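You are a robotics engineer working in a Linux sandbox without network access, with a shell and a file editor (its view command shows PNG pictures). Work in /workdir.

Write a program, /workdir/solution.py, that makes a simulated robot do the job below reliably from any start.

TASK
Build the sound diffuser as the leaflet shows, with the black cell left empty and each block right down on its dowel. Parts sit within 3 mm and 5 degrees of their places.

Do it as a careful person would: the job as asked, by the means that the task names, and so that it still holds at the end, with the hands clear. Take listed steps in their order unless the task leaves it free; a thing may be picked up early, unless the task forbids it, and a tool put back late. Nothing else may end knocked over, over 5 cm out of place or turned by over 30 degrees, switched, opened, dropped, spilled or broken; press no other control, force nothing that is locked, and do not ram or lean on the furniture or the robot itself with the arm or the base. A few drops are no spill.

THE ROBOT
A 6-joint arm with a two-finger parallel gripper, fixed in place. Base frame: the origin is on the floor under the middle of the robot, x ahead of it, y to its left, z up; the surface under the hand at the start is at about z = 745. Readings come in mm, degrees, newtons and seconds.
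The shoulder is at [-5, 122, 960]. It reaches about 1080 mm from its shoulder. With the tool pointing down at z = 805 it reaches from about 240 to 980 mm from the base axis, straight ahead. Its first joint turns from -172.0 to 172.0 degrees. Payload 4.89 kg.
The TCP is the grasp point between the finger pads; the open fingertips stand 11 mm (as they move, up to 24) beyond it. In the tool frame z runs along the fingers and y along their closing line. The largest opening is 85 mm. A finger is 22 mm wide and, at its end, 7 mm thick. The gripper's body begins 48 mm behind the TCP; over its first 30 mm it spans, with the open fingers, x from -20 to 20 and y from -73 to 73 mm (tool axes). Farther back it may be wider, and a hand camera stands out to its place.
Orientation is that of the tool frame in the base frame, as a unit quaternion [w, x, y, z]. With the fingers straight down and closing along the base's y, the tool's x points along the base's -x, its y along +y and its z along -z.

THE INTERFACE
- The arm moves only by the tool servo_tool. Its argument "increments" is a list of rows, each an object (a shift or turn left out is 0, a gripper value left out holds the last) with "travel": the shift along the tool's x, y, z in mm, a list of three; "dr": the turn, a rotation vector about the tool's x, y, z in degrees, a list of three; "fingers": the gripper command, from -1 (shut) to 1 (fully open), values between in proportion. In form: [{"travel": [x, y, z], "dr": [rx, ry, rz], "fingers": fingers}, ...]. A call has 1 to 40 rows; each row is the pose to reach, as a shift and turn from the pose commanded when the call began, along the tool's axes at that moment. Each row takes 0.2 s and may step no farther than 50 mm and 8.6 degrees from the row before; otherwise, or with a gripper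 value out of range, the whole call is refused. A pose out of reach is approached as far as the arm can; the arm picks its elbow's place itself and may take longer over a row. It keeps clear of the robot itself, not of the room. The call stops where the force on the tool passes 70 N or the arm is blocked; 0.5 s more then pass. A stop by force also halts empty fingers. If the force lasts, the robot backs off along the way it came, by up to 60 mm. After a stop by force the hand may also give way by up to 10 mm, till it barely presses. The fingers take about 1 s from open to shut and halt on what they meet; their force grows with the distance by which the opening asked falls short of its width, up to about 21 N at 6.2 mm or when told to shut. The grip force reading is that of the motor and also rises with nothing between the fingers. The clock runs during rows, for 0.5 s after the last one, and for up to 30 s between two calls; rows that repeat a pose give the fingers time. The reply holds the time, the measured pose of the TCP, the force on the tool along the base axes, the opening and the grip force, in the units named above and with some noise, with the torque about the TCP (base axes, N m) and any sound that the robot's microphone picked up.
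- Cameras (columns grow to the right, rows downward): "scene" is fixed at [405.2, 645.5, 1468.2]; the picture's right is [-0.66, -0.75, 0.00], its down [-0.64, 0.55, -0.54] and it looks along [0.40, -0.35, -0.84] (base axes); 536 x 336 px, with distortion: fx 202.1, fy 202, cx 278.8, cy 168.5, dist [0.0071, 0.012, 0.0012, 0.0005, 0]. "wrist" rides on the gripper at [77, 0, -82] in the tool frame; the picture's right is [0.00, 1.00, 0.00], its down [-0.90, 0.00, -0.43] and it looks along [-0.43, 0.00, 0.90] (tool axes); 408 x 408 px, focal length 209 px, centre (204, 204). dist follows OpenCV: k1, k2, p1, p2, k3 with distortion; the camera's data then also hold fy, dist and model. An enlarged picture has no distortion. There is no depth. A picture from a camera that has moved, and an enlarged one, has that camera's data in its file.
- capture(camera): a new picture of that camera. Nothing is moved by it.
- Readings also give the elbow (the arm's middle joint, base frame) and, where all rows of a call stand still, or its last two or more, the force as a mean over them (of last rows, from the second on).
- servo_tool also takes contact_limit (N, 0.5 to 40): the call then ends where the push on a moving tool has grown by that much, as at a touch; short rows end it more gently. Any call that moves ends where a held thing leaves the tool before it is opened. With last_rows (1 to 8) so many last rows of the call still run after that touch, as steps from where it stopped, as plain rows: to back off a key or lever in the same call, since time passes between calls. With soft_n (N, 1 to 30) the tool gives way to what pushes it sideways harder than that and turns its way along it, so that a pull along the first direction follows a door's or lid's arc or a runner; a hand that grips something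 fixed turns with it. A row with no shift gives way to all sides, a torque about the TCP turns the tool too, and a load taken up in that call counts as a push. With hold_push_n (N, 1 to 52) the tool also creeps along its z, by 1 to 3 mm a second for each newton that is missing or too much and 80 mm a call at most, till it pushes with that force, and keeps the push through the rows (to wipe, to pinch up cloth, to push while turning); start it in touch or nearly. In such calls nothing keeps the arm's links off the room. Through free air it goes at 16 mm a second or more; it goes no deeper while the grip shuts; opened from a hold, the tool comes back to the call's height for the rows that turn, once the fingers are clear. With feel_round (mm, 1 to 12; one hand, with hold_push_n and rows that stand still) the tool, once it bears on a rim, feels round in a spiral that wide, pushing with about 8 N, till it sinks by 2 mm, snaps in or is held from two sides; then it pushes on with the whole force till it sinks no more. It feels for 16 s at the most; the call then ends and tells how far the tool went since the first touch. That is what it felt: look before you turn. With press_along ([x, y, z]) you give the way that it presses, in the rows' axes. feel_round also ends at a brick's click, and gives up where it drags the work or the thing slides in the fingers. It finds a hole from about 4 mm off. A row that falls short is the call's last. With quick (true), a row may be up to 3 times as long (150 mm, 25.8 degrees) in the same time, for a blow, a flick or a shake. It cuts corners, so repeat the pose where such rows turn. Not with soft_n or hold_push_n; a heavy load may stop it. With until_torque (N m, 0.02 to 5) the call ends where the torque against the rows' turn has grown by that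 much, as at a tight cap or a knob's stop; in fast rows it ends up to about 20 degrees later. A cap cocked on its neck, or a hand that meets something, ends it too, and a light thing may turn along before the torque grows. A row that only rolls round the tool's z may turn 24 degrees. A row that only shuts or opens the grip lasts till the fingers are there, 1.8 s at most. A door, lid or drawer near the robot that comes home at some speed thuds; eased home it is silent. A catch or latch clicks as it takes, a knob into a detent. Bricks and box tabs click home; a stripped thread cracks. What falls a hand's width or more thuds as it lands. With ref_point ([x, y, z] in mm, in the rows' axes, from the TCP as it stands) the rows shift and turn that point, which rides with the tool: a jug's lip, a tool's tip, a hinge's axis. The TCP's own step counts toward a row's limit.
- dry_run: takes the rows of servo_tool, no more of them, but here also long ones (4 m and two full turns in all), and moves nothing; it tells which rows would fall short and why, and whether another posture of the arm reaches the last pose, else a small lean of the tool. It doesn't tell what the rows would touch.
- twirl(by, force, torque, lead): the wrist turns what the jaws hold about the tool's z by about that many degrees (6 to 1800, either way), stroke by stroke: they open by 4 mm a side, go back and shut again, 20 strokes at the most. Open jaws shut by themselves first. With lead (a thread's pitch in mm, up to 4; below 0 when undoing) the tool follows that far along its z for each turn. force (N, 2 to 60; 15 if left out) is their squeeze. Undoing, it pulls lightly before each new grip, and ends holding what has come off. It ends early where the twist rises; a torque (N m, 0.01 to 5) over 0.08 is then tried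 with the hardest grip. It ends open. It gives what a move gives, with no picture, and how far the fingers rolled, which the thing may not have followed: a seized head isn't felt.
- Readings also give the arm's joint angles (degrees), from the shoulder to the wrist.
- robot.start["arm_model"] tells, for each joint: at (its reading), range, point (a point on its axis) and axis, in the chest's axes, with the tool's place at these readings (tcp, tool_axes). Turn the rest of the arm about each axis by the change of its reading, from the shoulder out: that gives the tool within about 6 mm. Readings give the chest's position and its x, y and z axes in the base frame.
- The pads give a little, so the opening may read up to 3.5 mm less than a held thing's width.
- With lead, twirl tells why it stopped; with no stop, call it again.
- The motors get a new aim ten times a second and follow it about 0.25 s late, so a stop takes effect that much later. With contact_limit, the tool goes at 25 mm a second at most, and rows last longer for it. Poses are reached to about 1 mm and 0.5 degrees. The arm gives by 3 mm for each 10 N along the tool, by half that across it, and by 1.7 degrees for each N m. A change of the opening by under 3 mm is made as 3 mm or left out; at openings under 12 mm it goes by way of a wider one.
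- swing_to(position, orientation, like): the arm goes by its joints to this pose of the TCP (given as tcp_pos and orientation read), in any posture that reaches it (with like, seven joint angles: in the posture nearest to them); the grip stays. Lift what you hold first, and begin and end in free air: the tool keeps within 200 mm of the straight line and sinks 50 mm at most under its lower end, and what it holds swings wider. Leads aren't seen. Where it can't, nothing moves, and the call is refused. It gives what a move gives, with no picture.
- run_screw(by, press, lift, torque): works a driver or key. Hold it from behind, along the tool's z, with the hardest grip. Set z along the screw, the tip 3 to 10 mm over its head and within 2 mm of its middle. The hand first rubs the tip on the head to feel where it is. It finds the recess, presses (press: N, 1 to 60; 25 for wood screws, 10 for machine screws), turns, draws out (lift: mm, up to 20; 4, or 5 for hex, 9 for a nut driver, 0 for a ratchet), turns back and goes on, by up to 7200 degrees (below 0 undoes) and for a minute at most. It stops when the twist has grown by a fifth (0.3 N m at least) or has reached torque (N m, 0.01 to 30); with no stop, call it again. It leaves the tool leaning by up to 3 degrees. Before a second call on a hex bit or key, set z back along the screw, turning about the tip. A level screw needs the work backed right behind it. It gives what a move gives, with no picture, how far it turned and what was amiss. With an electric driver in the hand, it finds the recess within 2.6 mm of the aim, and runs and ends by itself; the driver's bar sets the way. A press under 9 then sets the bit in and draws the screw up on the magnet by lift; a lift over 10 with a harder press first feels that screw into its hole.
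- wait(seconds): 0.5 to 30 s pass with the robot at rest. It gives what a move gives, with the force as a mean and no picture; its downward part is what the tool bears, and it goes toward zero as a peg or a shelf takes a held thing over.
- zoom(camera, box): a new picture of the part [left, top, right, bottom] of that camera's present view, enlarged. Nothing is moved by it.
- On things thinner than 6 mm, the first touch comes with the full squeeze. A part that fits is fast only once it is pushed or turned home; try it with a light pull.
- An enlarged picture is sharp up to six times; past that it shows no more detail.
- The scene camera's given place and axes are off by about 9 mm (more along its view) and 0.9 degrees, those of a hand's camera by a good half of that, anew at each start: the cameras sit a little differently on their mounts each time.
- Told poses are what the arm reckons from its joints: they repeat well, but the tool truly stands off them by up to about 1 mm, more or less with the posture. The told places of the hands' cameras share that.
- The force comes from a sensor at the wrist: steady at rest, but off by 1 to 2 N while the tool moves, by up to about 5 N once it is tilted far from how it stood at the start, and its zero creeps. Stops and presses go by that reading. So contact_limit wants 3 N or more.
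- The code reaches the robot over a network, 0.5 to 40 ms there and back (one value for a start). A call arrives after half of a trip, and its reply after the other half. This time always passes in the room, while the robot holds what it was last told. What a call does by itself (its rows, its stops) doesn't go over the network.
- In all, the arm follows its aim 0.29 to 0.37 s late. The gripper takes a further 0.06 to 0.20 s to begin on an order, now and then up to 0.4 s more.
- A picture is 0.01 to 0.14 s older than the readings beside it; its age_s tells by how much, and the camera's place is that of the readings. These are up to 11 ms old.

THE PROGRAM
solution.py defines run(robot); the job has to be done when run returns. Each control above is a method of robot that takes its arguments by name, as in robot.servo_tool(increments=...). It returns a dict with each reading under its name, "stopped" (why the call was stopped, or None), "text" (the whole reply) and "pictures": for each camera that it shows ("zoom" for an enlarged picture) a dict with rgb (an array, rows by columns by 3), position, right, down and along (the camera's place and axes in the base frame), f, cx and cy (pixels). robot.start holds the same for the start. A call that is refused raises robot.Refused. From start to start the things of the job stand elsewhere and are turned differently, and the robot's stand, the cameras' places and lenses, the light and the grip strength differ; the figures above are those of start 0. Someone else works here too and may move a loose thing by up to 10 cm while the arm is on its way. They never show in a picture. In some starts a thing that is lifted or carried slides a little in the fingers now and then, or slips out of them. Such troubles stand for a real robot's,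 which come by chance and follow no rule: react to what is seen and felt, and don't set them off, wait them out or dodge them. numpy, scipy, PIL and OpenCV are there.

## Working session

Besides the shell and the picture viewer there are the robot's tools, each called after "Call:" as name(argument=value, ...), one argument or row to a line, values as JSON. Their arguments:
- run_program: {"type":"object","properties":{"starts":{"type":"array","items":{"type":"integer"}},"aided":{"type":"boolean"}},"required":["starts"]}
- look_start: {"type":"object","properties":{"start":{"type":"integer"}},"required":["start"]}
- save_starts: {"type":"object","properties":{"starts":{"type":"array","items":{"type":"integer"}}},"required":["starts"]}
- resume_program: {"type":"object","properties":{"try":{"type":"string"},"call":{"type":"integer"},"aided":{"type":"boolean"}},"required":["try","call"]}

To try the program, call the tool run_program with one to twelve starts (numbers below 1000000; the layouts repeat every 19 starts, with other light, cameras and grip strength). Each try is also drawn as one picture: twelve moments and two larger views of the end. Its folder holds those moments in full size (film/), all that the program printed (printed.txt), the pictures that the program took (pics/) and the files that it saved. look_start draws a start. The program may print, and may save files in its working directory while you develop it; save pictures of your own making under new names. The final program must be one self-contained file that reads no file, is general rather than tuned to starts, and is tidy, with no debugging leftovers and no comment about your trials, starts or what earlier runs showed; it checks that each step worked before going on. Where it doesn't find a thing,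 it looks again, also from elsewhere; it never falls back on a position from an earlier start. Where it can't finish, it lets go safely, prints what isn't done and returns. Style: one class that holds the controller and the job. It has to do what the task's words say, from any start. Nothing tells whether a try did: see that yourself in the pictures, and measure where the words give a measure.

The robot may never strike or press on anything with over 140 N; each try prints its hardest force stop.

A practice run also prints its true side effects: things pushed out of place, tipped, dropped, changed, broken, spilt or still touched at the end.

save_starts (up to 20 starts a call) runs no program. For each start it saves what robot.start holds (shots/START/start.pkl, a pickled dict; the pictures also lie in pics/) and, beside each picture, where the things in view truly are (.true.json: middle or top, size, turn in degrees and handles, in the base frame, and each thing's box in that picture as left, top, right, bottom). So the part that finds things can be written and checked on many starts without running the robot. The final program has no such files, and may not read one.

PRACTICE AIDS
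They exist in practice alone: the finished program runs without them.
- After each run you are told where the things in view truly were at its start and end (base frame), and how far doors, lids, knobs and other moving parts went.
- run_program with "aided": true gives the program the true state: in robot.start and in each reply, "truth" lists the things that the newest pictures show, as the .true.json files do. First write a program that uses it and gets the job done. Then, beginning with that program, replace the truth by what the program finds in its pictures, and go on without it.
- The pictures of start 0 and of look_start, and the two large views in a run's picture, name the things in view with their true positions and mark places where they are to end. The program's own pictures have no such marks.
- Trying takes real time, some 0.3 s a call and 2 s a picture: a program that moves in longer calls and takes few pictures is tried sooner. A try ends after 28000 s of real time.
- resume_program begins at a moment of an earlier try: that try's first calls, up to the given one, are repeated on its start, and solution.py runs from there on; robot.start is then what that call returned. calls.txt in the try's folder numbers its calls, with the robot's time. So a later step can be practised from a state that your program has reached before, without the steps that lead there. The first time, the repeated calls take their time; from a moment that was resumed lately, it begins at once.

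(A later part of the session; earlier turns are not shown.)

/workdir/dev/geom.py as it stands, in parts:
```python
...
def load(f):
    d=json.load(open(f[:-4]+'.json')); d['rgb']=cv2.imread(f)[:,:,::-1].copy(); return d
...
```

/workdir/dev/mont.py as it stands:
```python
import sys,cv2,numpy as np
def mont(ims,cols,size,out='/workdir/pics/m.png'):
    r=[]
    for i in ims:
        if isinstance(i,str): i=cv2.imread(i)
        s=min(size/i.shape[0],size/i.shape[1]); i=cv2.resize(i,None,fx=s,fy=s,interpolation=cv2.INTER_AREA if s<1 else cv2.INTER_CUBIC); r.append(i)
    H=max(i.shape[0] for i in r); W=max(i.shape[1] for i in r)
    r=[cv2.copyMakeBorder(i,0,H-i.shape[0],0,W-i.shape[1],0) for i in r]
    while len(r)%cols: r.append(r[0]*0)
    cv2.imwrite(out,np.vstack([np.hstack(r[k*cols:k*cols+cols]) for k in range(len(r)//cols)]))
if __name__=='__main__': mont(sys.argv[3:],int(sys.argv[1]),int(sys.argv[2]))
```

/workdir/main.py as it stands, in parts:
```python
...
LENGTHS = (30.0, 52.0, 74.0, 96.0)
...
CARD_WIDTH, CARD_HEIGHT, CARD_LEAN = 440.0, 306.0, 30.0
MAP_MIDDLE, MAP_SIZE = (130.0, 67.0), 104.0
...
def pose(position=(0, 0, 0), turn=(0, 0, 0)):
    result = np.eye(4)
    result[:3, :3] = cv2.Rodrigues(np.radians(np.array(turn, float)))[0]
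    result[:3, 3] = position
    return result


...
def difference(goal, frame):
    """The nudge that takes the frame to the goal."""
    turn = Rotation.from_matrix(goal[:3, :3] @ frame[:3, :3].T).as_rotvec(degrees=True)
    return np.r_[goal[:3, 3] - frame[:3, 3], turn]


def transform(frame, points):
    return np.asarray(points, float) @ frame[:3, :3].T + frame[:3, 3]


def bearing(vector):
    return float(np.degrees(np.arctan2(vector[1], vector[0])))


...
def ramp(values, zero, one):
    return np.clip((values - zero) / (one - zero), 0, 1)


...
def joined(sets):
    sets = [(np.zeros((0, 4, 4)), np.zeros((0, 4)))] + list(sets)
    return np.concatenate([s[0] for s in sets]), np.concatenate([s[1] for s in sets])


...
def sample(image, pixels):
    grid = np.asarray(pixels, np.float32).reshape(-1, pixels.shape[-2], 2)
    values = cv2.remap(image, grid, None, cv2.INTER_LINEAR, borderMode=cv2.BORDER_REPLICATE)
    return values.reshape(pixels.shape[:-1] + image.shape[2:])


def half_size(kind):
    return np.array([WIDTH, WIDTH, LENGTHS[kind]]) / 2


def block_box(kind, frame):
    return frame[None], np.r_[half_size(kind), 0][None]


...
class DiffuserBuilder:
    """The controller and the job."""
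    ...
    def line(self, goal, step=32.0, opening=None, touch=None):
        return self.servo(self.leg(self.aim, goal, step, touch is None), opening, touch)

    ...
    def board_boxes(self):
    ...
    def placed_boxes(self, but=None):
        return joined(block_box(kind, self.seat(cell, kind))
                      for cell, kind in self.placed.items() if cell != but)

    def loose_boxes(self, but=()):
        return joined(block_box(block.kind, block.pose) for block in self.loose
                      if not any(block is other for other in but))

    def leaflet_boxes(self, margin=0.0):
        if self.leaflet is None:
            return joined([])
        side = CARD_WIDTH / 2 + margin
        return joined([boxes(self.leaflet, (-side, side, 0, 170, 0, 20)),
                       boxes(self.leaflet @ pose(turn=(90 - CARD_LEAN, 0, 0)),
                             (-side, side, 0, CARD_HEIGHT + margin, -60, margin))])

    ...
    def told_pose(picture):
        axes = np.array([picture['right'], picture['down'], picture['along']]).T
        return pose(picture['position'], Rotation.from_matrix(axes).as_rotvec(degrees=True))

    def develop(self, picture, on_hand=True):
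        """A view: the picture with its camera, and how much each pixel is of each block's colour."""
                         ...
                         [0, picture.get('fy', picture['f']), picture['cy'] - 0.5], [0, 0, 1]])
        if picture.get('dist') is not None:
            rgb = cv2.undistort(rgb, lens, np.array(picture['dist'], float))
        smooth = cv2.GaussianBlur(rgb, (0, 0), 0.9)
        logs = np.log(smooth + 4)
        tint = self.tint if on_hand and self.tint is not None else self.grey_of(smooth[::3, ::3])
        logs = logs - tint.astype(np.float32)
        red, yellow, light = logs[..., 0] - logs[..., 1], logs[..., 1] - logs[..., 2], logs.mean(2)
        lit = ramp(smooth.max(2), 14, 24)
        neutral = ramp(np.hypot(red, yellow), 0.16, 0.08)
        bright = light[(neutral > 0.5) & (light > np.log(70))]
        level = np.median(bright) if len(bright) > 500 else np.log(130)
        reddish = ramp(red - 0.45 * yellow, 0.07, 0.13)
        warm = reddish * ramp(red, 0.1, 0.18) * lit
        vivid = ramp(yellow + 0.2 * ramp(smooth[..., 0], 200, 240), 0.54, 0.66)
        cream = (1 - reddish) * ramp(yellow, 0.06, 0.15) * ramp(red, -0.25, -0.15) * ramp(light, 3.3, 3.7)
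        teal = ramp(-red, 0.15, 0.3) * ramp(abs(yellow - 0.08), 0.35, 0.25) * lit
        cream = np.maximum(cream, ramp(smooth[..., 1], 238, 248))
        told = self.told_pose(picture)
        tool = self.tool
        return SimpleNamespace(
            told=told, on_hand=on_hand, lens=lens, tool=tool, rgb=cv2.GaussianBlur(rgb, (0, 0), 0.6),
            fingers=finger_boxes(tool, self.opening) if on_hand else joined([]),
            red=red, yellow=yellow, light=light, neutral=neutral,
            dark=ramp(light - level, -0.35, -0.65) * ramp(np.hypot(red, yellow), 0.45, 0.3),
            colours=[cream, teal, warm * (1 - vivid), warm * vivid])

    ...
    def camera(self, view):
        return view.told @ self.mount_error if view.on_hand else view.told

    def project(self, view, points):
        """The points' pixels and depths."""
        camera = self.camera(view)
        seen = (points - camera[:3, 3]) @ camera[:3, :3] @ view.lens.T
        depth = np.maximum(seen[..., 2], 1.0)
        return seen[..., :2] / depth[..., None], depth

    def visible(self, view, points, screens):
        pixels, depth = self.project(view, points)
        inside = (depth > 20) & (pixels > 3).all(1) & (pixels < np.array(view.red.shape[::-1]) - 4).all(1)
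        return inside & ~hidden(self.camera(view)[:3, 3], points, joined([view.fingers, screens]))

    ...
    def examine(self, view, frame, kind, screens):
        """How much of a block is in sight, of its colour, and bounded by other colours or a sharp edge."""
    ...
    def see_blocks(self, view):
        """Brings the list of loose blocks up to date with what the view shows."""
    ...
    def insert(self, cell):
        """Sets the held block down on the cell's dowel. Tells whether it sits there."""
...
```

```bash
cd /workdir; for s in 4 6 7 8 9 10 11 12 13 15 17 18; do echo "== $s"; grep -E "left the tool|blocked|thud|(pick|insert|travel|check_seat|check_grip|check_board|survey) \(.*-> False|plan_clearing" runs/010_start$s/log.txt | sed -e 's/; the commanded pose is now the measured one//' -e 's/ tool (.*-> / -> /' -e 's/cpu.*//' -e 's/stopped in //' | cut -c1-130 | head -9; done; grep -h NOISE runs/010_start4/log.txt; grep -B1 NOISE runs/010_start4/log.txt | grep drift | cut -c1-100
```

```text
== 4
[ 71  125.7]  pick (grasp[k0 at (444.0,-219.8,760.0 yaw 88.6 tilt 0.0) -> False  
== 6
[ 51   90.9] survey (3) -> False leaflet (676.5,-567.8,745.4 yaw -134.0 tilt 0.0) spots 76
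[ 53   95.5]  pick (grasp[k0 at (505.2,-650.4,760.4 yaw 37.0 tilt 0.0) -> False  
[ 55  103.4]  pick (grasp[k0 at (432.1,16.1,760.4 yaw 33.6 tilt 0.0) -> False  
[ 97  180.2]  pick (grasp[k0 at (506.1,-648.4,760.4 yaw 37.9 tilt 0.0) -> False  
[ 98  185.2]   travel ((44.4,-368.5,825.9 yaw 138.5 tilt 180.0),60.00) -> False  
[ 98  185.2]  pick (grasp[k0 at (44.4,-368.5,760.4 yaw 48.5 tilt 0.0) -> False  
[ 99  186.1]   travel ((44.4,-368.5,825.9 yaw 138.5 tilt 180.0),60.00) -> False  
[ 99  186.1]  pick (grasp[k0 at (44.4,-368.5,760.4 yaw 48.5 tilt 0.0) -> False  
[100  187.0]   travel ((44.4,-368.5,825.9 yaw 138.5 tilt 180.0),60.00) -> False  
== 7
[110  203.0]   stop: row 9: the held thing left the tool [728.4, 452.7, 900.3] F [-0.6, -0.2, 0.5] gap 0.0 
[110  203.0]  pick (grasp[k1 at (728.5,452.8,770.9 yaw 43.0 tilt 0.0) -> False  
[140  267.5]  pick (grasp[k1 at (748.0,438.6,770.9 yaw 5.4 tilt 0.0) -> False  
[144  274.9]  pick (grasp[k1 at (747.6,437.5,770.9 yaw 9.0 tilt 0.0) -> False  
[148  282.6]  pick (grasp[k1 at (747.1,438.1,770.9 yaw 8.1 tilt 0.0) -> False  
[152  290.1]  pick (grasp[k1 at (746.3,438.6,770.9 yaw 4.0 tilt 0.0) -> False  
== 8
[ 59  106.3] survey (3) -> False leaflet (892.3,294.4,745.1 yaw -91.1 tilt 0.0) spots 80
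[ 61  113.4]  pick (grasp[k0 at (292.0,611.0,760.1 yaw -1.9 tilt 0.0) -> False  
[159  318.9]  pick (grasp[k2 at (611.9,-168.8,782.1 yaw -3.0 tilt 0.0) -> False  
[227  472.3]    stop: row 7: the held thing left the tool [723.7, 478.5, 950.2] F [-0.1, 0.4, 0.0] gap 15.9 ['heard: thud']
[227  472.3]   travel ((575.4,279.7,954.2 yaw 86.1 tilt 160.2)) -> False  
[227  472.3]  insert ((2,2)) -> False  
[249  524.5]  survey (1) -> False leaflet (892.3,294.4,745.1 yaw -91.1 tilt 0.0) spots 165
== 9
[ 37   55.8]  pick (grasp[k0 at (750.2,133.0,760.4 yaw 2.9 tilt 0.0) -> False  
[ 44   72.9]   check_grip () -> False change [-0.79 -0.1   0.93 -0.02  1.47 -0.02] true short d=[-0.35 -0.07 -8.75] dyaw=0.2 tilt=
[ 64   98.4]  insert ((1,0)) -> False  
[ 66  104.3]   check_grip () -> False change [-0.73 -0.49 -1.48 -0.07 -1.07 -0.01] true short d=[ -1.19  -0.14 -10.37] dyaw=0.2 ti
[178  322.4]    stop: row 7: the held thing left the tool [564.8, 396.7, 925.9] F [-0.3, -0.1, 0.7] gap 11.2 ['heard: thud']
[178  322.4]   travel ((546.9,264.6,885.9 yaw 85.8 tilt 179.9)) -> False  
[178  322.4]  insert ((0,3)) -> False  
[240  459.2]  survey (1) -> False leaflet (817.1,440.5,745.4 yaw -97.1 tilt 0.0) spots 161
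== 10
[ 82  136.7]   stop: row 8: the held thing left the tool [644.0, 72.2, 887.6] F [0.5, 0.3, -0.1] gap 7.6 
[ 82  136.7]  pick (grasp[k0 at (644.2,71.9,761.2 yaw 74.0 tilt 0.0) -> False  
[ 82  136.7]  plan_clearing (({kind=0,pose=(1076.0,818.4,761.2 yaw 11.0 tilt 0.0),blur=8.89}),parks) -> None  
== 11
[ 58   94.0]   check_grip () -> False change [-1.28  0.   -0.3  -0.01 -2.95  0.02] true short d=[  0.2   -1.76 -16.47] dyaw=0.2 ti
[ 78  118.4]  insert ((1,2)) -> False  
[ 80  123.5]   check_grip () -> False change [ 0.05  0.06  0.25 -0.01 -0.48  0.04] true short d=[  1.67  -1.75 -16.58] dyaw=0.2 ti
[122  196.6]  pick (grasp[k1 at (670.0,553.0,771.3 yaw 70.3 tilt 0.0) -> False  
[209  367.0]  insert ((1,0)) -> False  
== 12
[ 76  133.4]  pick (grasp[k0 at (546.8,-721.1,760.5 yaw 19.5 tilt 0.0) -> False  
[207  414.9]   stop: row 9: the held thing left the tool [479.3, -773.4, 947.3] F [-0.2, 0.1, -0.6] gap 19.3 ['heard: thud']
[207  414.9]  pick (grasp[k3 at (478.8,-773.1,793.5 yaw 14.9 tilt 0.0) -> False  
[209  417.9]  pick (grasp[k3 at (365.1,-667.0,793.5 yaw 70.5 tilt 0.0) -> False  
[254  509.4]  insert ((3,1)) -> False  
== 13
== 15
[ 55   97.7]  pick (grasp[k0 at (102.8,595.0,759.7 yaw 62.3 tilt 0.0) -> False  
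[105  190.2]    stop: row 6: the held thing left the tool [-96.5, 676.1, 891.1] F [0.2, -1.1, 0.1] gap 17.9 ['heard: thud']
[105  190.2]   travel ((-98.5,655.2,795.3 yaw 13.6 tilt 179.9)) -> False  
== 17
[ 51   92.2] survey (3) -> False leaflet (896.1,352.6,744.6 yaw -104.2 tilt 0.0) spots 75
[ 83  152.5]  pick (grasp[k0 at (739.6,91.8,759.6 yaw 65.1 tilt 0.0) -> False  
[ 87  157.4]  pick (grasp[k0 at (739.5,91.8,759.6 yaw 65.1 tilt 0.0) -> False  
[ 91  162.3]  pick (grasp[k0 at (739.4,91.8,759.6 yaw 64.9 tilt 0.0) -> False  
[ 95  167.3]  pick (grasp[k0 at (739.4,92.1,759.6 yaw 64.9 tilt 0.0) -> False  
[101  178.1]  pick (grasp[k0 at (739.4,91.4,759.6 yaw 65.1 tilt 0.0) -> False  
[105  182.9]  pick (grasp[k0 at (739.7,91.4,759.6 yaw 65.4 tilt 0.0) -> False  
[109  187.9]  pick (grasp[k0 at (739.7,91.6,759.6 yaw 65.3 tilt 0.0) -> False  
[113  192.9]  pick (grasp[k0 at (739.7,91.6,759.6 yaw 65.4 tilt 0.0) -> False  
== 18
[ 23   34.5] NOISE tool-aim [ 0.06 -0.01 -0.08 -0.17  0.1  -0.01]
[ 25   35.6] NOISE tool-aim [ 0.06 -0.11 -0.08 -0.17  0.1  -0.01]
[ 27   36.7] NOISE tool-aim [ 0.06 -0.11 -0.08 -0.17  0.1  -0.01]
[ 29   37.8] NOISE tool-aim [ 0.06 -0.01 -0.08 -0.17  0.1  -0.01]
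[ 22   33.1] look () -> view mount drift [-0.14 -0.41  0.14 -0.17  0.02  0.02] cpu 0.0
[ 24   34.5] look () -> view mount drift [-0.23 -0.37  0.14 -0.18  0.02  0.01] cpu 0.0
[ 26   35.6] look () -> view mount drift [-0.14 -0.41  0.14 -0.17  0.02  0.02] cpu 0.0
[ 28   36.7] look () -> view mount drift [-0.14 -0.41  0.14 -0.17  0.02  0.02] cpu 0.0
```

```bash
cd /workdir; f(){ sed -n "/^\[ *$2 /,/^\[ *$3 /p" runs/010_start$1/log.txt | sed -e 's/plan_grasp (.*) -> grasp/plan/' -e 's/cpu.*//' | grep -v -E "look|last fit" | cut -c1-190 | head -$4; echo; }; f 17 79 83 8; f 6 51 53 0 >/dev/null; f 11 205 209 9; f 12 250 254 8; f 9 35 37 5; python3 - <<'E'
import pickle,glob,numpy as np,sys
sys.path.insert(0,'.')
from main import *
np.set_printoptions(suppress=True,precision=2)
for s in (4,13):
    A=[];B=[]
    for f in sorted(glob.glob(f'runs/010_start{s}/st_*.pkl'))[2:]:
        d=pickle.load(open(f,'rb')); st=d['state']; told=DiffuserBuilder.told_pose(d['picture'])
        if f.endswith('check_seat.pkl') or 'zoom' in f: continue
        if abs(d['picture']['f']-pickle.load(open(sorted(glob.glob(f'runs/010_start{s}/st_*.pkl'))[2],'rb'))['picture']['f'])>1: continue
        A.append(difference(np.linalg.inv(st['aim'])@told,st['mount'])); B.append(difference(np.linalg.inv(st['tool'])@told,st['mount']))
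    print(len(A),np.std(A,0),np.std(B,0),np.mean(B,0)); print(st['mount'])
print({k:v for k,v in d['picture'].items() if k!='rgb'})
E
```

```text
[ 79  144.6]     TRUTH new short diffuser block [701. 299. 775.] yaw 78.0 tilt 0
[ 79  144.6]   check_seat ((2,2)) -> True true short d=[ 1.26 -0.37  0.38] dyaw=0.0 tilt=0 
[ 79  144.6]  insert ((2,2)) -> True  
[ 79  144.6] fill ((2,2)) -> True  
[ 79  144.6]  plan[k0 at (739.3,91.5,759.6 yaw 65.1 tilt 0.0) tool (739.3,91.5,775.1 yaw -114.9 tilt 180.0) open 60.0 cost -31]  
[ 81  149.3]   see_blocks (view) -> None n=19 (was 19) fresh 1 
[ 81  149.3]   plan[k0 at (739.6,91.8,759.6 yaw 65.1 tilt 0.0) tool (739.6,91.8,775.1 yaw -114.9 tilt 180.0) open 60.0 cost -31]  
[ 82  151.3]   stop: stopped in row 6: the force on the tool changed by as much as was asked; the commanded pose now lies on the ro [740.0, 92.3, 815.5] F [-0.7, 0.3, 1.2] gap 60.4 

[205  361.9]   stop: stopped in row 5: the force on the tool changed by as much as was asked; the commanded pose now lies on the ro [702.8, 278.7, 830.0] F [0.2, -0.2, 0.6] gap 39.9 
[207  364.4]   stop: stopped in row 5: the force on the tool changed by as much as was asked; the commanded pose now lies on the ro [702.2, 278.3, 829.9] F [0.3, 0.7, 0.4] gap 39.9 
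[209  367.0]  insert ((1,0)) -> False  

[250  503.8]   stop: stopped in row 6: the force on the tool changed by as much as was asked; the commanded pose now lies on the ro [633.2, -499.8, 862.8] F [-0.3, 0.4, 0.5] gap 40.0 
[252  506.6]   stop: stopped in row 6: the force on the tool changed by as much as was asked; the commanded pose now lies on the ro [632.5, -499.3, 863.0] F [0.9, 0.5, 0.2] gap 40.0 
[254  509.4]  insert ((3,1)) -> False  

[ 35   50.5]  see_blocks (view) -> None n=16 (was 15) fresh 7 
[ 35   50.5] survey (3) -> True leaflet (817.1,440.5,745.4 yaw -97.1 tilt 0.0) spots 83
      k0 (567.2,474.8,760.4 yaw 62.4 tilt 0.0) blur 1.9 true short d=[-0.19  0.17 -0.37] dyaw=-0.4 tilt=0
      k2 (586.2,549.2,782.4 yaw 6.3 tilt 0.0) blur 1.9 true long d=[-0.23 -0.24 -0.37] dyaw=1.7 tilt=0
      k1 (668.6,467.0,771.4 yaw 80.6 tilt 0.0) blur 2.0 true medium d=[-0.58 -0.95 -0.37] dyaw=0.4 tilt=0

42 [0.33 0.33 0.43 0.12 0.13 0.1 ] [0.2  0.2  0.14 0.06 0.05 0.04] [-0.04 -0.16  0.07 -0.08  0.01 -0.01]
[[  0.    -0.9   -0.43  76.97]
 [  1.     0.    -0.     0.26]
 [  0.    -0.43   0.9  -81.68]
 [  0.     0.     0.     1.  ]]
41 [0.41 0.4  0.35 0.12 0.12 0.11] [0.24 0.23 0.15 0.06 0.07 0.05] [ 0.11 -0.06 -0.17  0.11  0.08 -0.01]
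[[  0.    -0.9   -0.43  76.84]
 [  1.    -0.     0.     0.26]
 [ -0.    -0.43   0.9  -81.48]
 [  0.     0.     0.     1.  ]]
{'position': array([ 677. ,  423.1, 1010.4]), 'right': array([1.  , 0.09, 0.  ]), 'down': array([ 0.08, -0.9 ,  0.43]), 'along': array([ 0.04, -0.43, -0.9 ]), 'f': 208.6, 'cx': 204.0, 'cy': 204.0, 'age_s': 0.03}
```

```bash
cd /workdir; f(){ sed -n "/^\[ *$2 /,/^\[ *$3 /p" runs/010_start$1/log.txt | sed -e 's/plan_grasp (.*) -> grasp/plan/' -e 's/cpu.*//' -e 's/the force on.*lies on the r//' | grep -v -E "look" | cut -c1-170 | head -$4; echo; }; grep -n "pick" runs/010_start11/log.txt | grep -E "\[(18|19|21)" | cut -c1-170; f 11 189 199 12;  grep -n "pick" runs/010_start12/log.txt | grep -E "\[(23|22)" | cut -c1-170; f 12 234 244 12; f 11 211 222 14
```

```text
262:[187  332.4]  pick (grasp[k2 at (455.7,141.1,782.3 yaw 74.2 tilt 0.0) tool (455.3,141.2,809.8 yaw 165.4 tilt 180.0) open 60.0 cost -37],fits_cell) -> True  cpu 0.3
[189  336.5]     TRUTH new long diffuser block [703. 279. 880.] yaw -5.0 tilt 0
[189  336.5]   check_grip () -> True change [ 0.48 -0.12  0.4   0.04 -0.08  0.02] true long d=[ 0.19 -0.4  -0.28] dyaw=0.2 tilt=0 
[189  336.5]      last fit (702.8,279.4,880.3 yaw -95.2 tilt 0.2) share 0.92
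[190  336.5]   check_board () -> True change [-0.18  0.17 -0.   -0.05] 
[190  336.5]      last fit (643.2,305.5,745.3 yaw 84.6 tilt 0.0) share 1.00
[191  343.9]   stop: stopped in row 34:  [702.5, 277.7, 830.0] F [0.3, 0.6, 0.7] gap 39.9 
[193  346.5]   stop: stopped in row 5: o [702.7, 278.5, 830.0] F [0.1, 0.4, 0.6] gap 39.9 
[195  349.1]   stop: stopped in row 5: o [702.6, 277.6, 830.1] F [-0.3, 0.2, 0.8] gap 39.9 
[197  351.7]   stop: stopped in row 5: o [702.5, 277.9, 829.9] F [1.1, 0.2, 1.3] gap 39.9 
[199  354.3]   stop: stopped in row 5: o [702.5, 277.6, 830.0] F [0.0, 0.0, 0.8] gap 39.9 

335:[220  442.9]  pick (grasp[k3 at (478.5,-773.4,793.5 yaw 14.7 tilt 0.0) tool (478.1,-773.1,832.0 yaw 107.0 tilt 180.0) open 60.0 cost -37],fits_cell) -> True  cpu 0.3
354:[232  470.8]  pick (grasp[k3 at (366.4,-665.5,793.5 yaw 63.0 tilt 0.0) tool (365.1,-666.5,844.5 yaw 160.2 tilt 180.0) open 60.0 cost -29],fits_cell) -> True  cpu 0.3
[234  475.8]     TRUTH new longest diffuser block [ 632. -499.  913.] yaw 135.0 tilt 1
[234  475.8]   check_grip () -> True change [-0.64  0.56  0.13  0.29 -0.09  0.05] true longest d=[-0.39 -1.58 -0.22] dyaw=0.0 tilt=1 
[234  475.8]      last fit (632.4,-497.4,913.2 yaw 45.0 tilt 0.6) share 1.00
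[235  475.8]   check_board () -> True change [-0.17 -0.07 -0.   -0.03] 
[235  475.8]      last fit (574.6,-527.9,745.6 yaw 45.1 tilt 0.0) share 1.00
[236  484.2]   stop: stopped in row 38:  [632.6, -498.8, 862.9] F [0.5, -0.2, 1.1] gap 40.0 
[238  487.0]   stop: stopped in row 5: o [632.9, -499.1, 863.3] F [0.0, -0.6, 0.5] gap 40.0 
[240  489.8]   stop: stopped in row 6: o [633.1, -499.3, 862.8] F [0.2, 0.4, 0.7] gap 40.0 
[242  492.6]   stop: stopped in row 5: o [632.8, -499.3, 862.8] F [0.6, -0.1, 0.1] gap 40.0 
[244  495.4]   stop: stopped in row 6: o [633.4, -499.9, 862.9] F [0.2, 0.4, 0.6] gap 40.0 

[211  372.3]     TRUTH new long diffuser block [481. 281. 798.] yaw 34.0 tilt 0
[211  372.3]   check_grip () -> True change [-0.19  0.25  3.35  0.05  0.7   0.02] true long d=[ 0.24 -0.97 -1.23] dyaw=0.2 tilt=0 
[211  372.3]      last fit (480.8,282.0,799.2 yaw -56.2 tilt 0.7) share 0.81
[213  375.2]   stop: stopped in row 7: o [480.7, 281.0, 815.1] F [0.6, 0.4, 1.3] gap 39.9 
[215  377.9]  park (([519.13 466.36],[518.87 710.22],[455.74 141.06])) -> True  
[215  377.9]  plan[k2 at (480.5,281.9,782.3 yaw -56.2 tilt 0.0) tool (480.5,281.9,809.8 yaw 123.8 tilt 180.0) open 60.0 cost -37]  
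[217  379.7]    TRUTH new long diffuser block [481. 281. 782.] yaw 34.0 tilt 0
[217  379.7]   see_blocks (view) -> None n=6 (was 6) fresh 1 
[217  379.7]   plan[k2 at (480.8,281.3,782.3 yaw 33.7 tilt 0.0) tool (480.8,281.3,809.8 yaw 123.7 tilt 180.0) open 60.0 cost -37]  
[220  387.9]  pick (grasp[k2 at (480.8,281.3,782.3 yaw 33.7 tilt 0.0) tool (480.5,281.9,809.8 yaw 123.8 tilt 180.0) open 60.0 cost -37],fits_cell) -> True  
```

```bash
cd /workdir; cat > dev/off.py <<'E'
"""Offline access to the states that the practice logger pickled."""
import pickle,glob,sys,json,numpy as np,cv2
sys.path.insert(0,'/workdir')
import main as M
from main import *
np.set_printoptions(suppress=True,precision=2,linewidth=200)
KIND={'short':0,'medium':1,'long':2,'longest':3}
def load(f):
    d=pickle.load(open(f,'rb')); b=object.__new__(M.DiffuserBuilder); vars(b).update(d['state'])
    pic=dict(d['picture']); pic['rgb']=cv2.imdecode(pic['rgb'],1)
    truth=[SimpleNamespace(kind=KIND[t['name'].split()[0]],pose=pose(t['centre'],(0,0,t['yaw'])),tilt=t['tilt'],raw=t) for t in d['truth'] or [] if 'block' in t['name']]
    return b,pic,truth,d
def files(pat='*',who='*'): return sorted(glob.glob(f'/workdir/runs/{pat}/st_*_{who}.pkl'))
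def draw(b,view,im,kind,frame,col=(0,255,0),s=1):
    h=half_size(kind); c=np.array(list(itertools.product((-1,1),repeat=3)))
    p=(b.project(view,transform(frame,c*h))[0]+.5)*s-.5
    for i in range(8):
        for j in range(i):
            if abs(c[i]-c[j]).sum()==2: cv2.line(im,tuple(np.int32(p[i]*16)),tuple(np.int32(p[j]*16)),col,1,cv2.LINE_AA,4)
def bgr(pic,s=1): return cv2.resize(np.ascontiguousarray(pic['rgb'][...,::-1]),None,fx=s,fy=s,interpolation=cv2.INTER_CUBIC)
E
cat > dev/col.py <<'E'
from off import *
rows=[]
rng=np.random.default_rng(0)
for f in files('010*'):
    b,pic,truth,d=load(f)
    if d['who'] not in('survey','pick','check_seat','check_grip') or not truth: continue
    v=b.develop(pic); sm=cv2.GaussianBlur(np.float32(pic['rgb']),(0,0),0.9); eye=b.camera(v)[:3,3]
    run=int(f.split('start')[1].split('/')[0])
    for t in truth:
        if t.tilt>1: continue
        scr=joined([block_box(o.kind,o.pose) for o in truth if o is not t]+[b.leaflet_boxes(10),b.board_boxes()])
        h=half_size(t.kind); e=transform(np.linalg.inv(t.pose),eye)
        for a in range(3):
            if (abs(e[a])-h[a])/np.linalg.norm(e)<0.2: continue
            p=transform(t.pose,np.insert(rng.uniform(-.6,.6,(3,2)),a,np.sign(e[a]),axis=1)*h)
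            p=p[b.visible(v,p,(scr[0],scr[1]+[3,3,3,0]))]
            if len(p):
                for c in sample(sm,b.project(v,p)[0]): rows.append([t.kind,run,*c,*b.tint])
    p=np.c_[b.board[:2,3]+rng.uniform(-230,230,(25,2)),np.full(25,b.table)]
    scr=joined([block_box(o.kind,o.pose) for o in truth]+[b.leaflet_boxes(10),b.board_boxes()])
    p=p[b.visible(v,p,(scr[0],scr[1]+[6,6,6,0]))&(abs(transform(np.linalg.inv(b.board),p)[:,:2]).max(1)>100)&(transform(np.linalg.inv(b.leaflet),p)[:,1]<-10)]
    if len(p):
        for c in sample(sm,b.project(v,p)[0]): rows.append([4,run,*c,*b.tint])
rows=np.array(rows); np.save('/workdir/dev/col.npy',rows); print(len(rows))
E
cd dev; time python3 col.py; python3 - <<'E'
import numpy as np,cv2
r=np.load('/workdir/dev/col.npy'); k=r[:,0].astype(int); L=np.log(r[:,2:5]+4)-r[:,5:8]
red,yel,li=L[:,0]-L[:,1],L[:,1]-L[:,2],L.mean(1)
cols=[(0,200,200),(200,160,0),(40,40,160),(0,120,255),(128,128,128)]
def plot(x,y,xr,yr):
    im=np.full((600,600,3),255,np.uint8)
    for t in np.arange(-2,6,.2):
        X=int((t-xr[0])/(xr[1]-xr[0])*600);Y=int(600-(t-yr[0])/(yr[1]-yr[0])*600)
        cv2.line(im,(X,0),(X,600),(225,)*3);cv2.line(im,(0,Y),(600,Y),(225,)*3);cv2.putText(im,f'{t:.1f}',(X,595),0,.35,(0,0,0));cv2.putText(im,f'{t:.1f}',(0,Y),0,.35,(0,0,0))
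    for i in np.random.permutation(len(x)):
        cv2.circle(im,(int((x[i]-xr[0])/(xr[1]-xr[0])*600),int(600-(y[i]-yr[0])/(yr[1]-yr[0])*600)),0,cols[k[i]],-1)
    return im
cv2.imwrite('/workdir/pics/m.png',np.hstack([plot(red,yel,(-1.1,1.2),(-.3,2)),plot(yel,li,(-.3,2),(2.4,5.6))]))
E
```

```text
15702
real	0m15.070s
user	0m14.792s
sys	0m0.363s
```

View /workdir/pics/m.png

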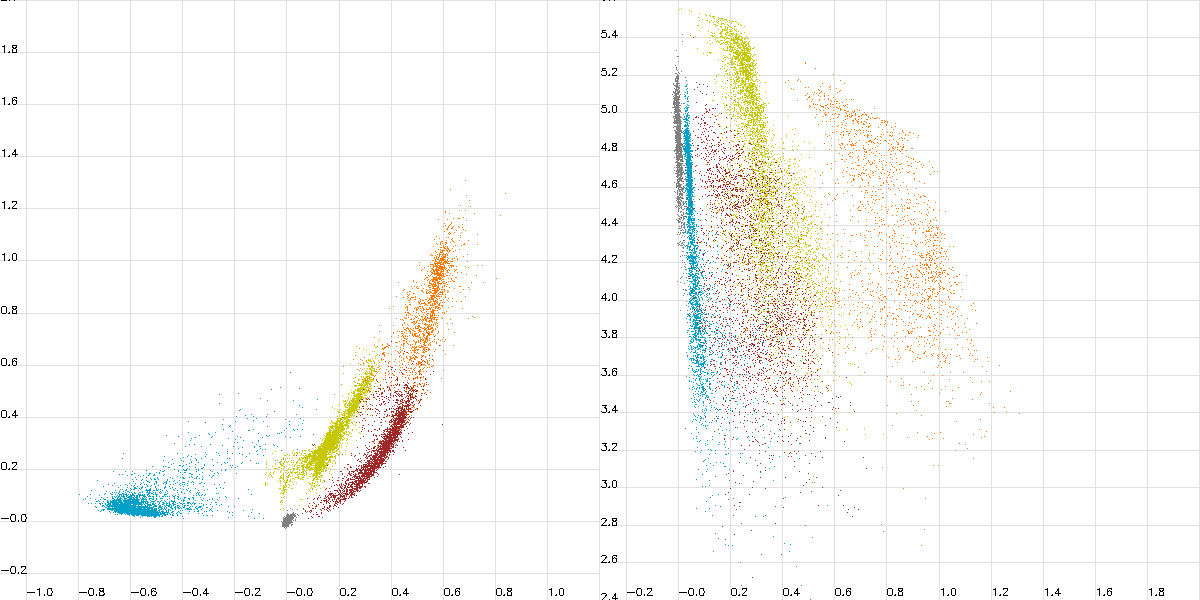

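```bash
cd /workdir/dev; cat > leaf2.py <<'E'
from off import *
from mont import mont
ims=[]
for s in (4,6,8,15,17,18):
    best=None
    for f in files(f'010_start{s}','survey')[:4]+files(f'010_start{s}','check_seat')[:3]:
        b,pic,truth,d=load(f); v=b.develop(pic)
        card=b.leaflet@pose(turn=(90-CARD_LEAN,0,0))
        g=transform(card,[(x,y,0) for x in(-220,-110,0,110,220) for y in (0,0,0,100,200,306)])
        n=b.visible(v,g,joined([])).sum()
        if best is None or n>best[0]: best=(n,b,pic,v,card)
    n,b,pic,v,card=best; im=bgr(pic,2)
    for P in ([(-220,0),(220,0),(220,306),(-220,306)],np.array([(-1,1),(1,1),(1,-1),(-1,-1)])*MAP_SIZE/2+MAP_MIDDLE):
        P=np.array(P,float); P=np.concatenate([np.linspace(a,c,20) for a,c in zip(P,np.roll(P,-1,0))])
        p,dep=b.project(v,transform(card,np.c_[P,np.zeros(len(P))]))
        for q,dd in zip(p,dep):
            if dd>20: cv2.circle(im,tuple(np.int32(q*2+.5)),2,(0,255,0),-1)
    ims.append(im)
mont(ims,3,520)
E
python3 leaf2.py
```

```text
(no output)
```

View /workdir/pics/m.png

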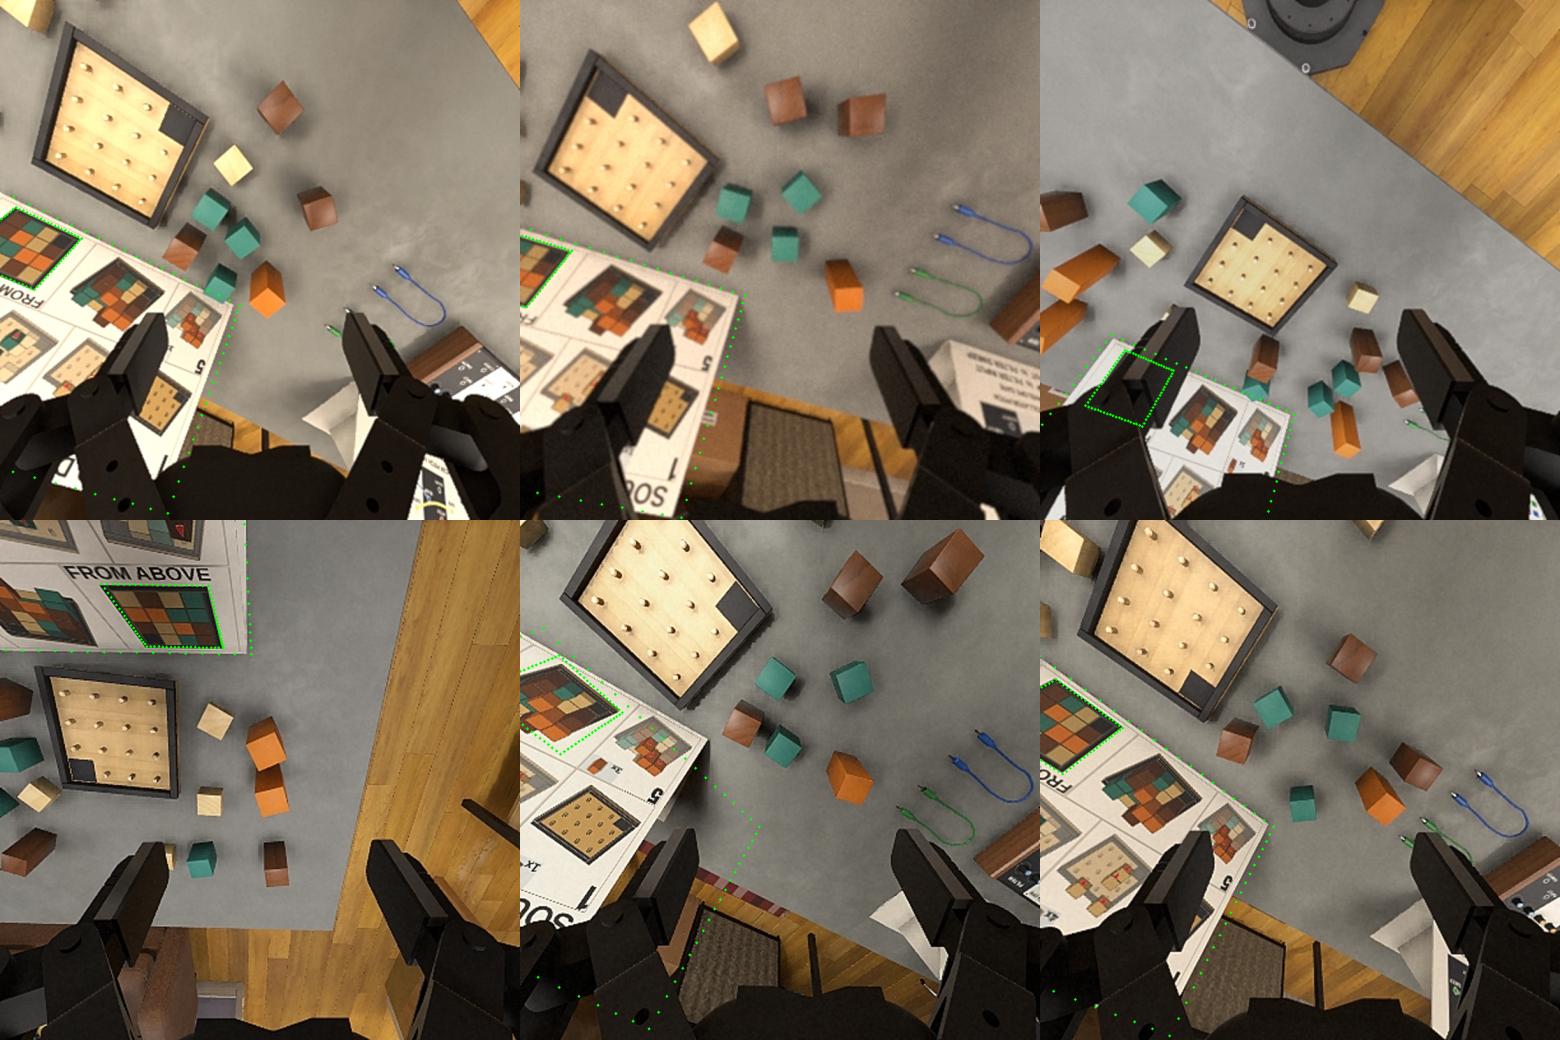

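```bash
cd /workdir; python3 - <<'E'
s=open('main.py').read()
a=s.index("        lit = ramp(smooth.max(2), 14, 24)"); b=s.index("        told = self.told_pose(picture)")
s=s[:a]+"""        chroma = np.hypot(red, yellow)
        neutral = ramp(chroma, 0.13, 0.07)
        bright = light[(neutral > 0.5) & (light > np.log(70))]
        level = np.median(bright) if len(bright) > 500 else np.log(130)
        tinted = (1 - neutral) * ramp(smooth.max(2), 14, 24)
        teal = tinted * ramp(-red, 0.12, 0.22) * ramp(abs(yellow - 0.2), 0.45, 0.3)
        warm = tinted * ramp(red, -0.2, -0.1) * ramp(yellow, 0.0, 0.05)
        vivid = ramp(yellow + 0.6 * red + 0.35 * np.maximum(light - 4.4, 0), 0.77, 0.87)
        reddish = ramp(red - 0.67 * yellow, 0.01, 0.05)
        cream = np.maximum(warm * (1 - vivid) * (1 - reddish) * ramp(light, 3.2, 3.5),
                           ramp(smooth[..., 1], 238, 248))
"""+s[b:]
s=s.replace("dark=ramp(light - level, -0.35, -0.65) * ramp(np.hypot(red, yellow), 0.45, 0.3),","dark=ramp(light - level, -0.35, -0.65) * ramp(chroma, 0.45, 0.3),")
s=s.replace("colours=[cream, teal, warm * (1 - vivid), warm * vivid])","colours=[cream, teal, warm * (1 - vivid) * reddish, warm * vivid])")
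open('main.py','w').write(s)
E
cat > dev/det.py <<'E'
from off import *
import time
R=[];miss=[];t0=time.time();n=0
for f in files('010*'):
    who=f.split('_',3)[-1][:-4]
    if who not in('survey','pick'): continue
    if who=='survey' and int(f.split('st_')[1][:3])>60 and np.random.default_rng(n).random()<.7: n+=1; continue
    b,pic,truth,d=load(f); n+=1
    if 'start17' in f: continue
    v=b.develop(pic); b.loose=[]; b.see_blocks(v)
    fixed=joined([b.placed_boxes(),b.leaflet_boxes(),b.board_boxes()])
    for k in b.loose:
        t=min(truth,key=lambda t:np.linalg.norm((t.pose-k.pose)[:2,3])) if truth else None
        e=np.linalg.norm((t.pose-k.pose)[:2,3]) if t else 999
        dy=abs((bearing(t.pose[:,0])-bearing(k.pose[:,0])+45)%90-45) if t else 0
        m=b.examine(v,k.pose,k.kind,joined([fixed,b.loose_boxes([k])]))
        R.append((f[14:],k.kind,t and t.kind==k.kind and t.tilt<3,e,dy,k.blur,m.seen,m.colour,m.bounded,k.pose[:2,3].round()))
    for t in truth:
        if t.tilt>2 or abs(t.pose[2,3]-745-LENGTHS[t.kind]/2)>2: continue
        if any(np.linalg.norm((t.pose-k.pose)[:2,3])<12 and k.kind==t.kind for k in b.loose): continue
        m=b.examine(v,t.pose,t.kind,joined([fixed]+[block_box(o.kind,o.pose) for o in truth if o is not t]))
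        if m.seen>.85: miss.append((f[14:],t.kind,t.pose[:2,3],round(m.seen,2),round(m.colour,2),round(m.bounded,2)))
good=[r for r in R if r[2] and r[3]<5 and r[4]<6]; bad=[r for r in R if not(r[2] and r[3]<5 and r[4]<6)]
print('time',time.time()-t0,'good',len(good),'bad',len(bad),'missed',len(miss))
G=np.array([r[3:9] for r in good]); print('e dy blur seen colour bounded'); print(np.percentile(G,[1,5,50,95,99],axis=0))
for r in bad[:int(sys.argv[1])]: print(r[0],r[1],r[2],np.array(r[3:9]),r[9])
for m in miss[:int(sys.argv[1])]: print('miss',*m)
E
cd dev; python3 det.py 28
```

```text
time 35.207759857177734 good 772 bad 56 missed 22
e dy blur seen colour bounded
[[0.09 0.01 0.64 0.68 0.79 0.74]
 [0.21 0.04 0.88 0.85 0.85 0.83]
 [0.87 0.43 2.23 1.   0.98 0.97]
 [2.27 2.08 4.71 1.   1.   1.  ]
 [3.01 3.65 6.59 1.   1.   1.  ]]
010_start10/st_033_survey.pkl 2 True [ 4.24 16.56  5.37  0.88  0.99  0.79] [583. 647.]
010_start10/st_035_survey.pkl 3 True [1.72 6.26 1.95 1.   0.83 0.72] [634.   0.]
010_start10/st_035_survey.pkl 3 True [ 3.63 28.99  2.34  1.    0.8   0.65] [719. 148.]
010_start11/st_031_survey.pkl 3 True [ 1.3  10.19  2.84  0.96  0.8   0.86] [659. 687.]
010_start11/st_035_survey.pkl 3 True [9.06 1.17 2.33 1.   0.92 0.77] [692.  91.]
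010_start11/st_035_survey.pkl 1 True [16.59  0.21 14.28  0.65  0.86  0.82] [804. 565.]
010_start12/st_034_survey.pkl 3 True [ 1.6  17.98  2.42  1.    0.79  0.65] [ 853. -272.]
010_start12/st_036_survey.pkl 3 True [ 0.61 20.    6.53  0.82  0.89  0.85] [ 852. -272.]
010_start12/st_038_survey.pkl 2 True [ 2.77 24.31  4.23  0.69  0.83  0.64] [ 290. -491.]
010_start12/st_102_pick.pkl 2 True [ 7.25 34.22  2.86  0.69  0.88  0.66] [ 753. -272.]
010_start13/st_031_survey.pkl 3 True [ 3.36 29.51  2.25  1.    0.78  0.63] [703. 576.]
010_start13/st_037_survey.pkl 0 False [228.04  14.32   6.55   0.6    0.85   0.78] [242. 130.]
010_start13/st_043_pick.pkl 3 True [2.32 6.7  1.35 0.78 0.79 0.68] [637.  50.]
010_start15/st_035_survey.pkl 3 True [ 1.78 20.45  3.64  0.97  0.9   0.76] [584. 686.]
010_start15/st_035_survey.pkl 0 True [243.6   14.43   4.59   1.     0.88   0.64] [ 198. 1105.]
010_start15/st_037_survey.pkl 3 True [11.9   6.81  1.97  1.    0.87  0.64] [ 29. 629.]
010_start15/st_039_survey.pkl 3 False [257.75   1.3    4.17   1.     1.     0.62] [ -37. 1106.]
010_start15/st_039_survey.pkl 3 False [260.01   5.06   6.5    0.81   0.99   0.64] [  44. 1107.]
010_start15/st_041_survey.pkl 0 True [ 5.63 21.63  4.81  0.83  0.87  0.64] [220. 859.]
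010_start15/st_041_survey.pkl 0 False [281.29  19.84   4.82   1.     0.9    0.74] [ 363. 1107.]
010_start15/st_043_survey.pkl 3 True [1.62 8.42 7.19 0.84 0.96 0.99] [ 28. 615.]
010_start15/st_043_survey.pkl 3 True [1.31 7.24 5.63 1.   0.93 0.96] [ 16. 689.]
010_start15/st_045_survey.pkl 0 False [257.15   1.97   7.48   0.97   0.83   0.79] [  26. 1107.]
010_start15/st_047_survey.pkl 0 False [249.38  12.42   4.53   0.9    0.93   0.71] [ 130. 1106.]
010_start15/st_051_survey.pkl 3 True [ 2.2  17.72  2.77  1.    0.81  0.7 ] [ 17. 692.]
010_start15/st_051_survey.pkl 3 False [190.33  14.78   2.94   1.     0.91   0.66] [-169.  766.]
010_start15/st_051_survey.pkl 0 True [ 9.01 44.91 11.51  0.66  0.87  0.72] [207. 865.]
010_start15/st_053_survey.pkl 3 True [ 0.3  18.21  3.33  1.    0.92  0.78] [ 28. 617.]
miss 010_start10/st_033_survey.pkl 3 [632.   1.] 0.9 0.81 0.81
miss 010_start12/st_168_pick.pkl 3 [ 851. -272.] 0.86 0.88 0.78
miss 010_start15/st_035_survey.pkl 2 [447. 839.] 0.89 0.99 1.0
miss 010_start15/st_035_survey.pkl 3 [ 17. 690.] 1.0 0.9 0.89
miss 010_start15/st_043_survey.pkl 3 [584. 684.] 0.9 0.94 0.9
miss 010_start15/st_045_survey.pkl 3 [ 17. 690.] 0.88 0.88 0.94
miss 010_start15/st_045_survey.pkl 3 [584. 684.] 0.92 0.86 1.0
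miss 010_start6/st_037_survey.pkl 3 [ 379. -653.] 0.86 0.77 0.64
miss 010_start6/st_045_survey.pkl 2 [ 716. -383.] 0.87 0.76 0.83
miss 010_start6/st_049_survey.pkl 3 [ 379. -653.] 1.0 0.8 0.71
miss 010_start7/st_031_survey.pkl 3 [783. 609.] 1.0 0.74 0.81
miss 010_start7/st_033_survey.pkl 3 [699.  50.] 1.0 0.75 0.78
miss 010_start7/st_037_survey.pkl 3 [699.  50.] 1.0 0.75 0.83
miss 010_start8/st_047_survey.pkl 0 [539. 432.] 1.0 0.86 0.9
miss 010_start8/st_059_survey.pkl 0 [649.  83.] 1.0 0.7 0.94
miss 010_start8/st_211_pick.pkl 3 [854.  -4.] 0.89 0.96 0.97
miss 010_start9/st_033_survey.pkl 2 [731. 488.] 0.86 0.9 0.87
miss 010_start9/st_035_survey.pkl 1 [672. 552.] 0.85 1.0 0.82
miss 010_start9/st_035_survey.pkl 1 [738. 586.] 0.87 0.9 0.78
miss 010_start9/st_114_pick.pkl 2 [586. 549.] 0.88 0.88 0.87
miss 010_start9/st_230_survey.pkl 3 [694. 660.] 1.0 0.84 0.91
miss 010_start9/st_232_survey.pkl 3 [528. 175.] 1.0 0.88 0.95
```

```bash
cd /workdir/dev; cat > cv.py <<'E'
from off import *
from mont import mont
ims=[]
for f in sys.argv[1:]:
    b,pic,truth,d=load('/workdir/runs/'+f); v=b.develop(pic); b.loose=[]; b.see_blocks(v)
    im=bgr(pic,2)
    for k in b.loose: draw(b,v,im,k.kind,k.pose,s=2)
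    c=np.stack(v.colours,2)@np.array([(150,255,255),(200,200,0),(40,40,160),(0,140,255)],float)
    ims+=[im,cv2.resize(np.uint8(c.clip(0,255)),None,fx=2,fy=2,interpolation=0)]
mont(ims,2,640)
E
python3 cv.py 010_start10/st_035_survey.pkl 010_start15/st_051_survey.pkl
```

```text
(no output)
```

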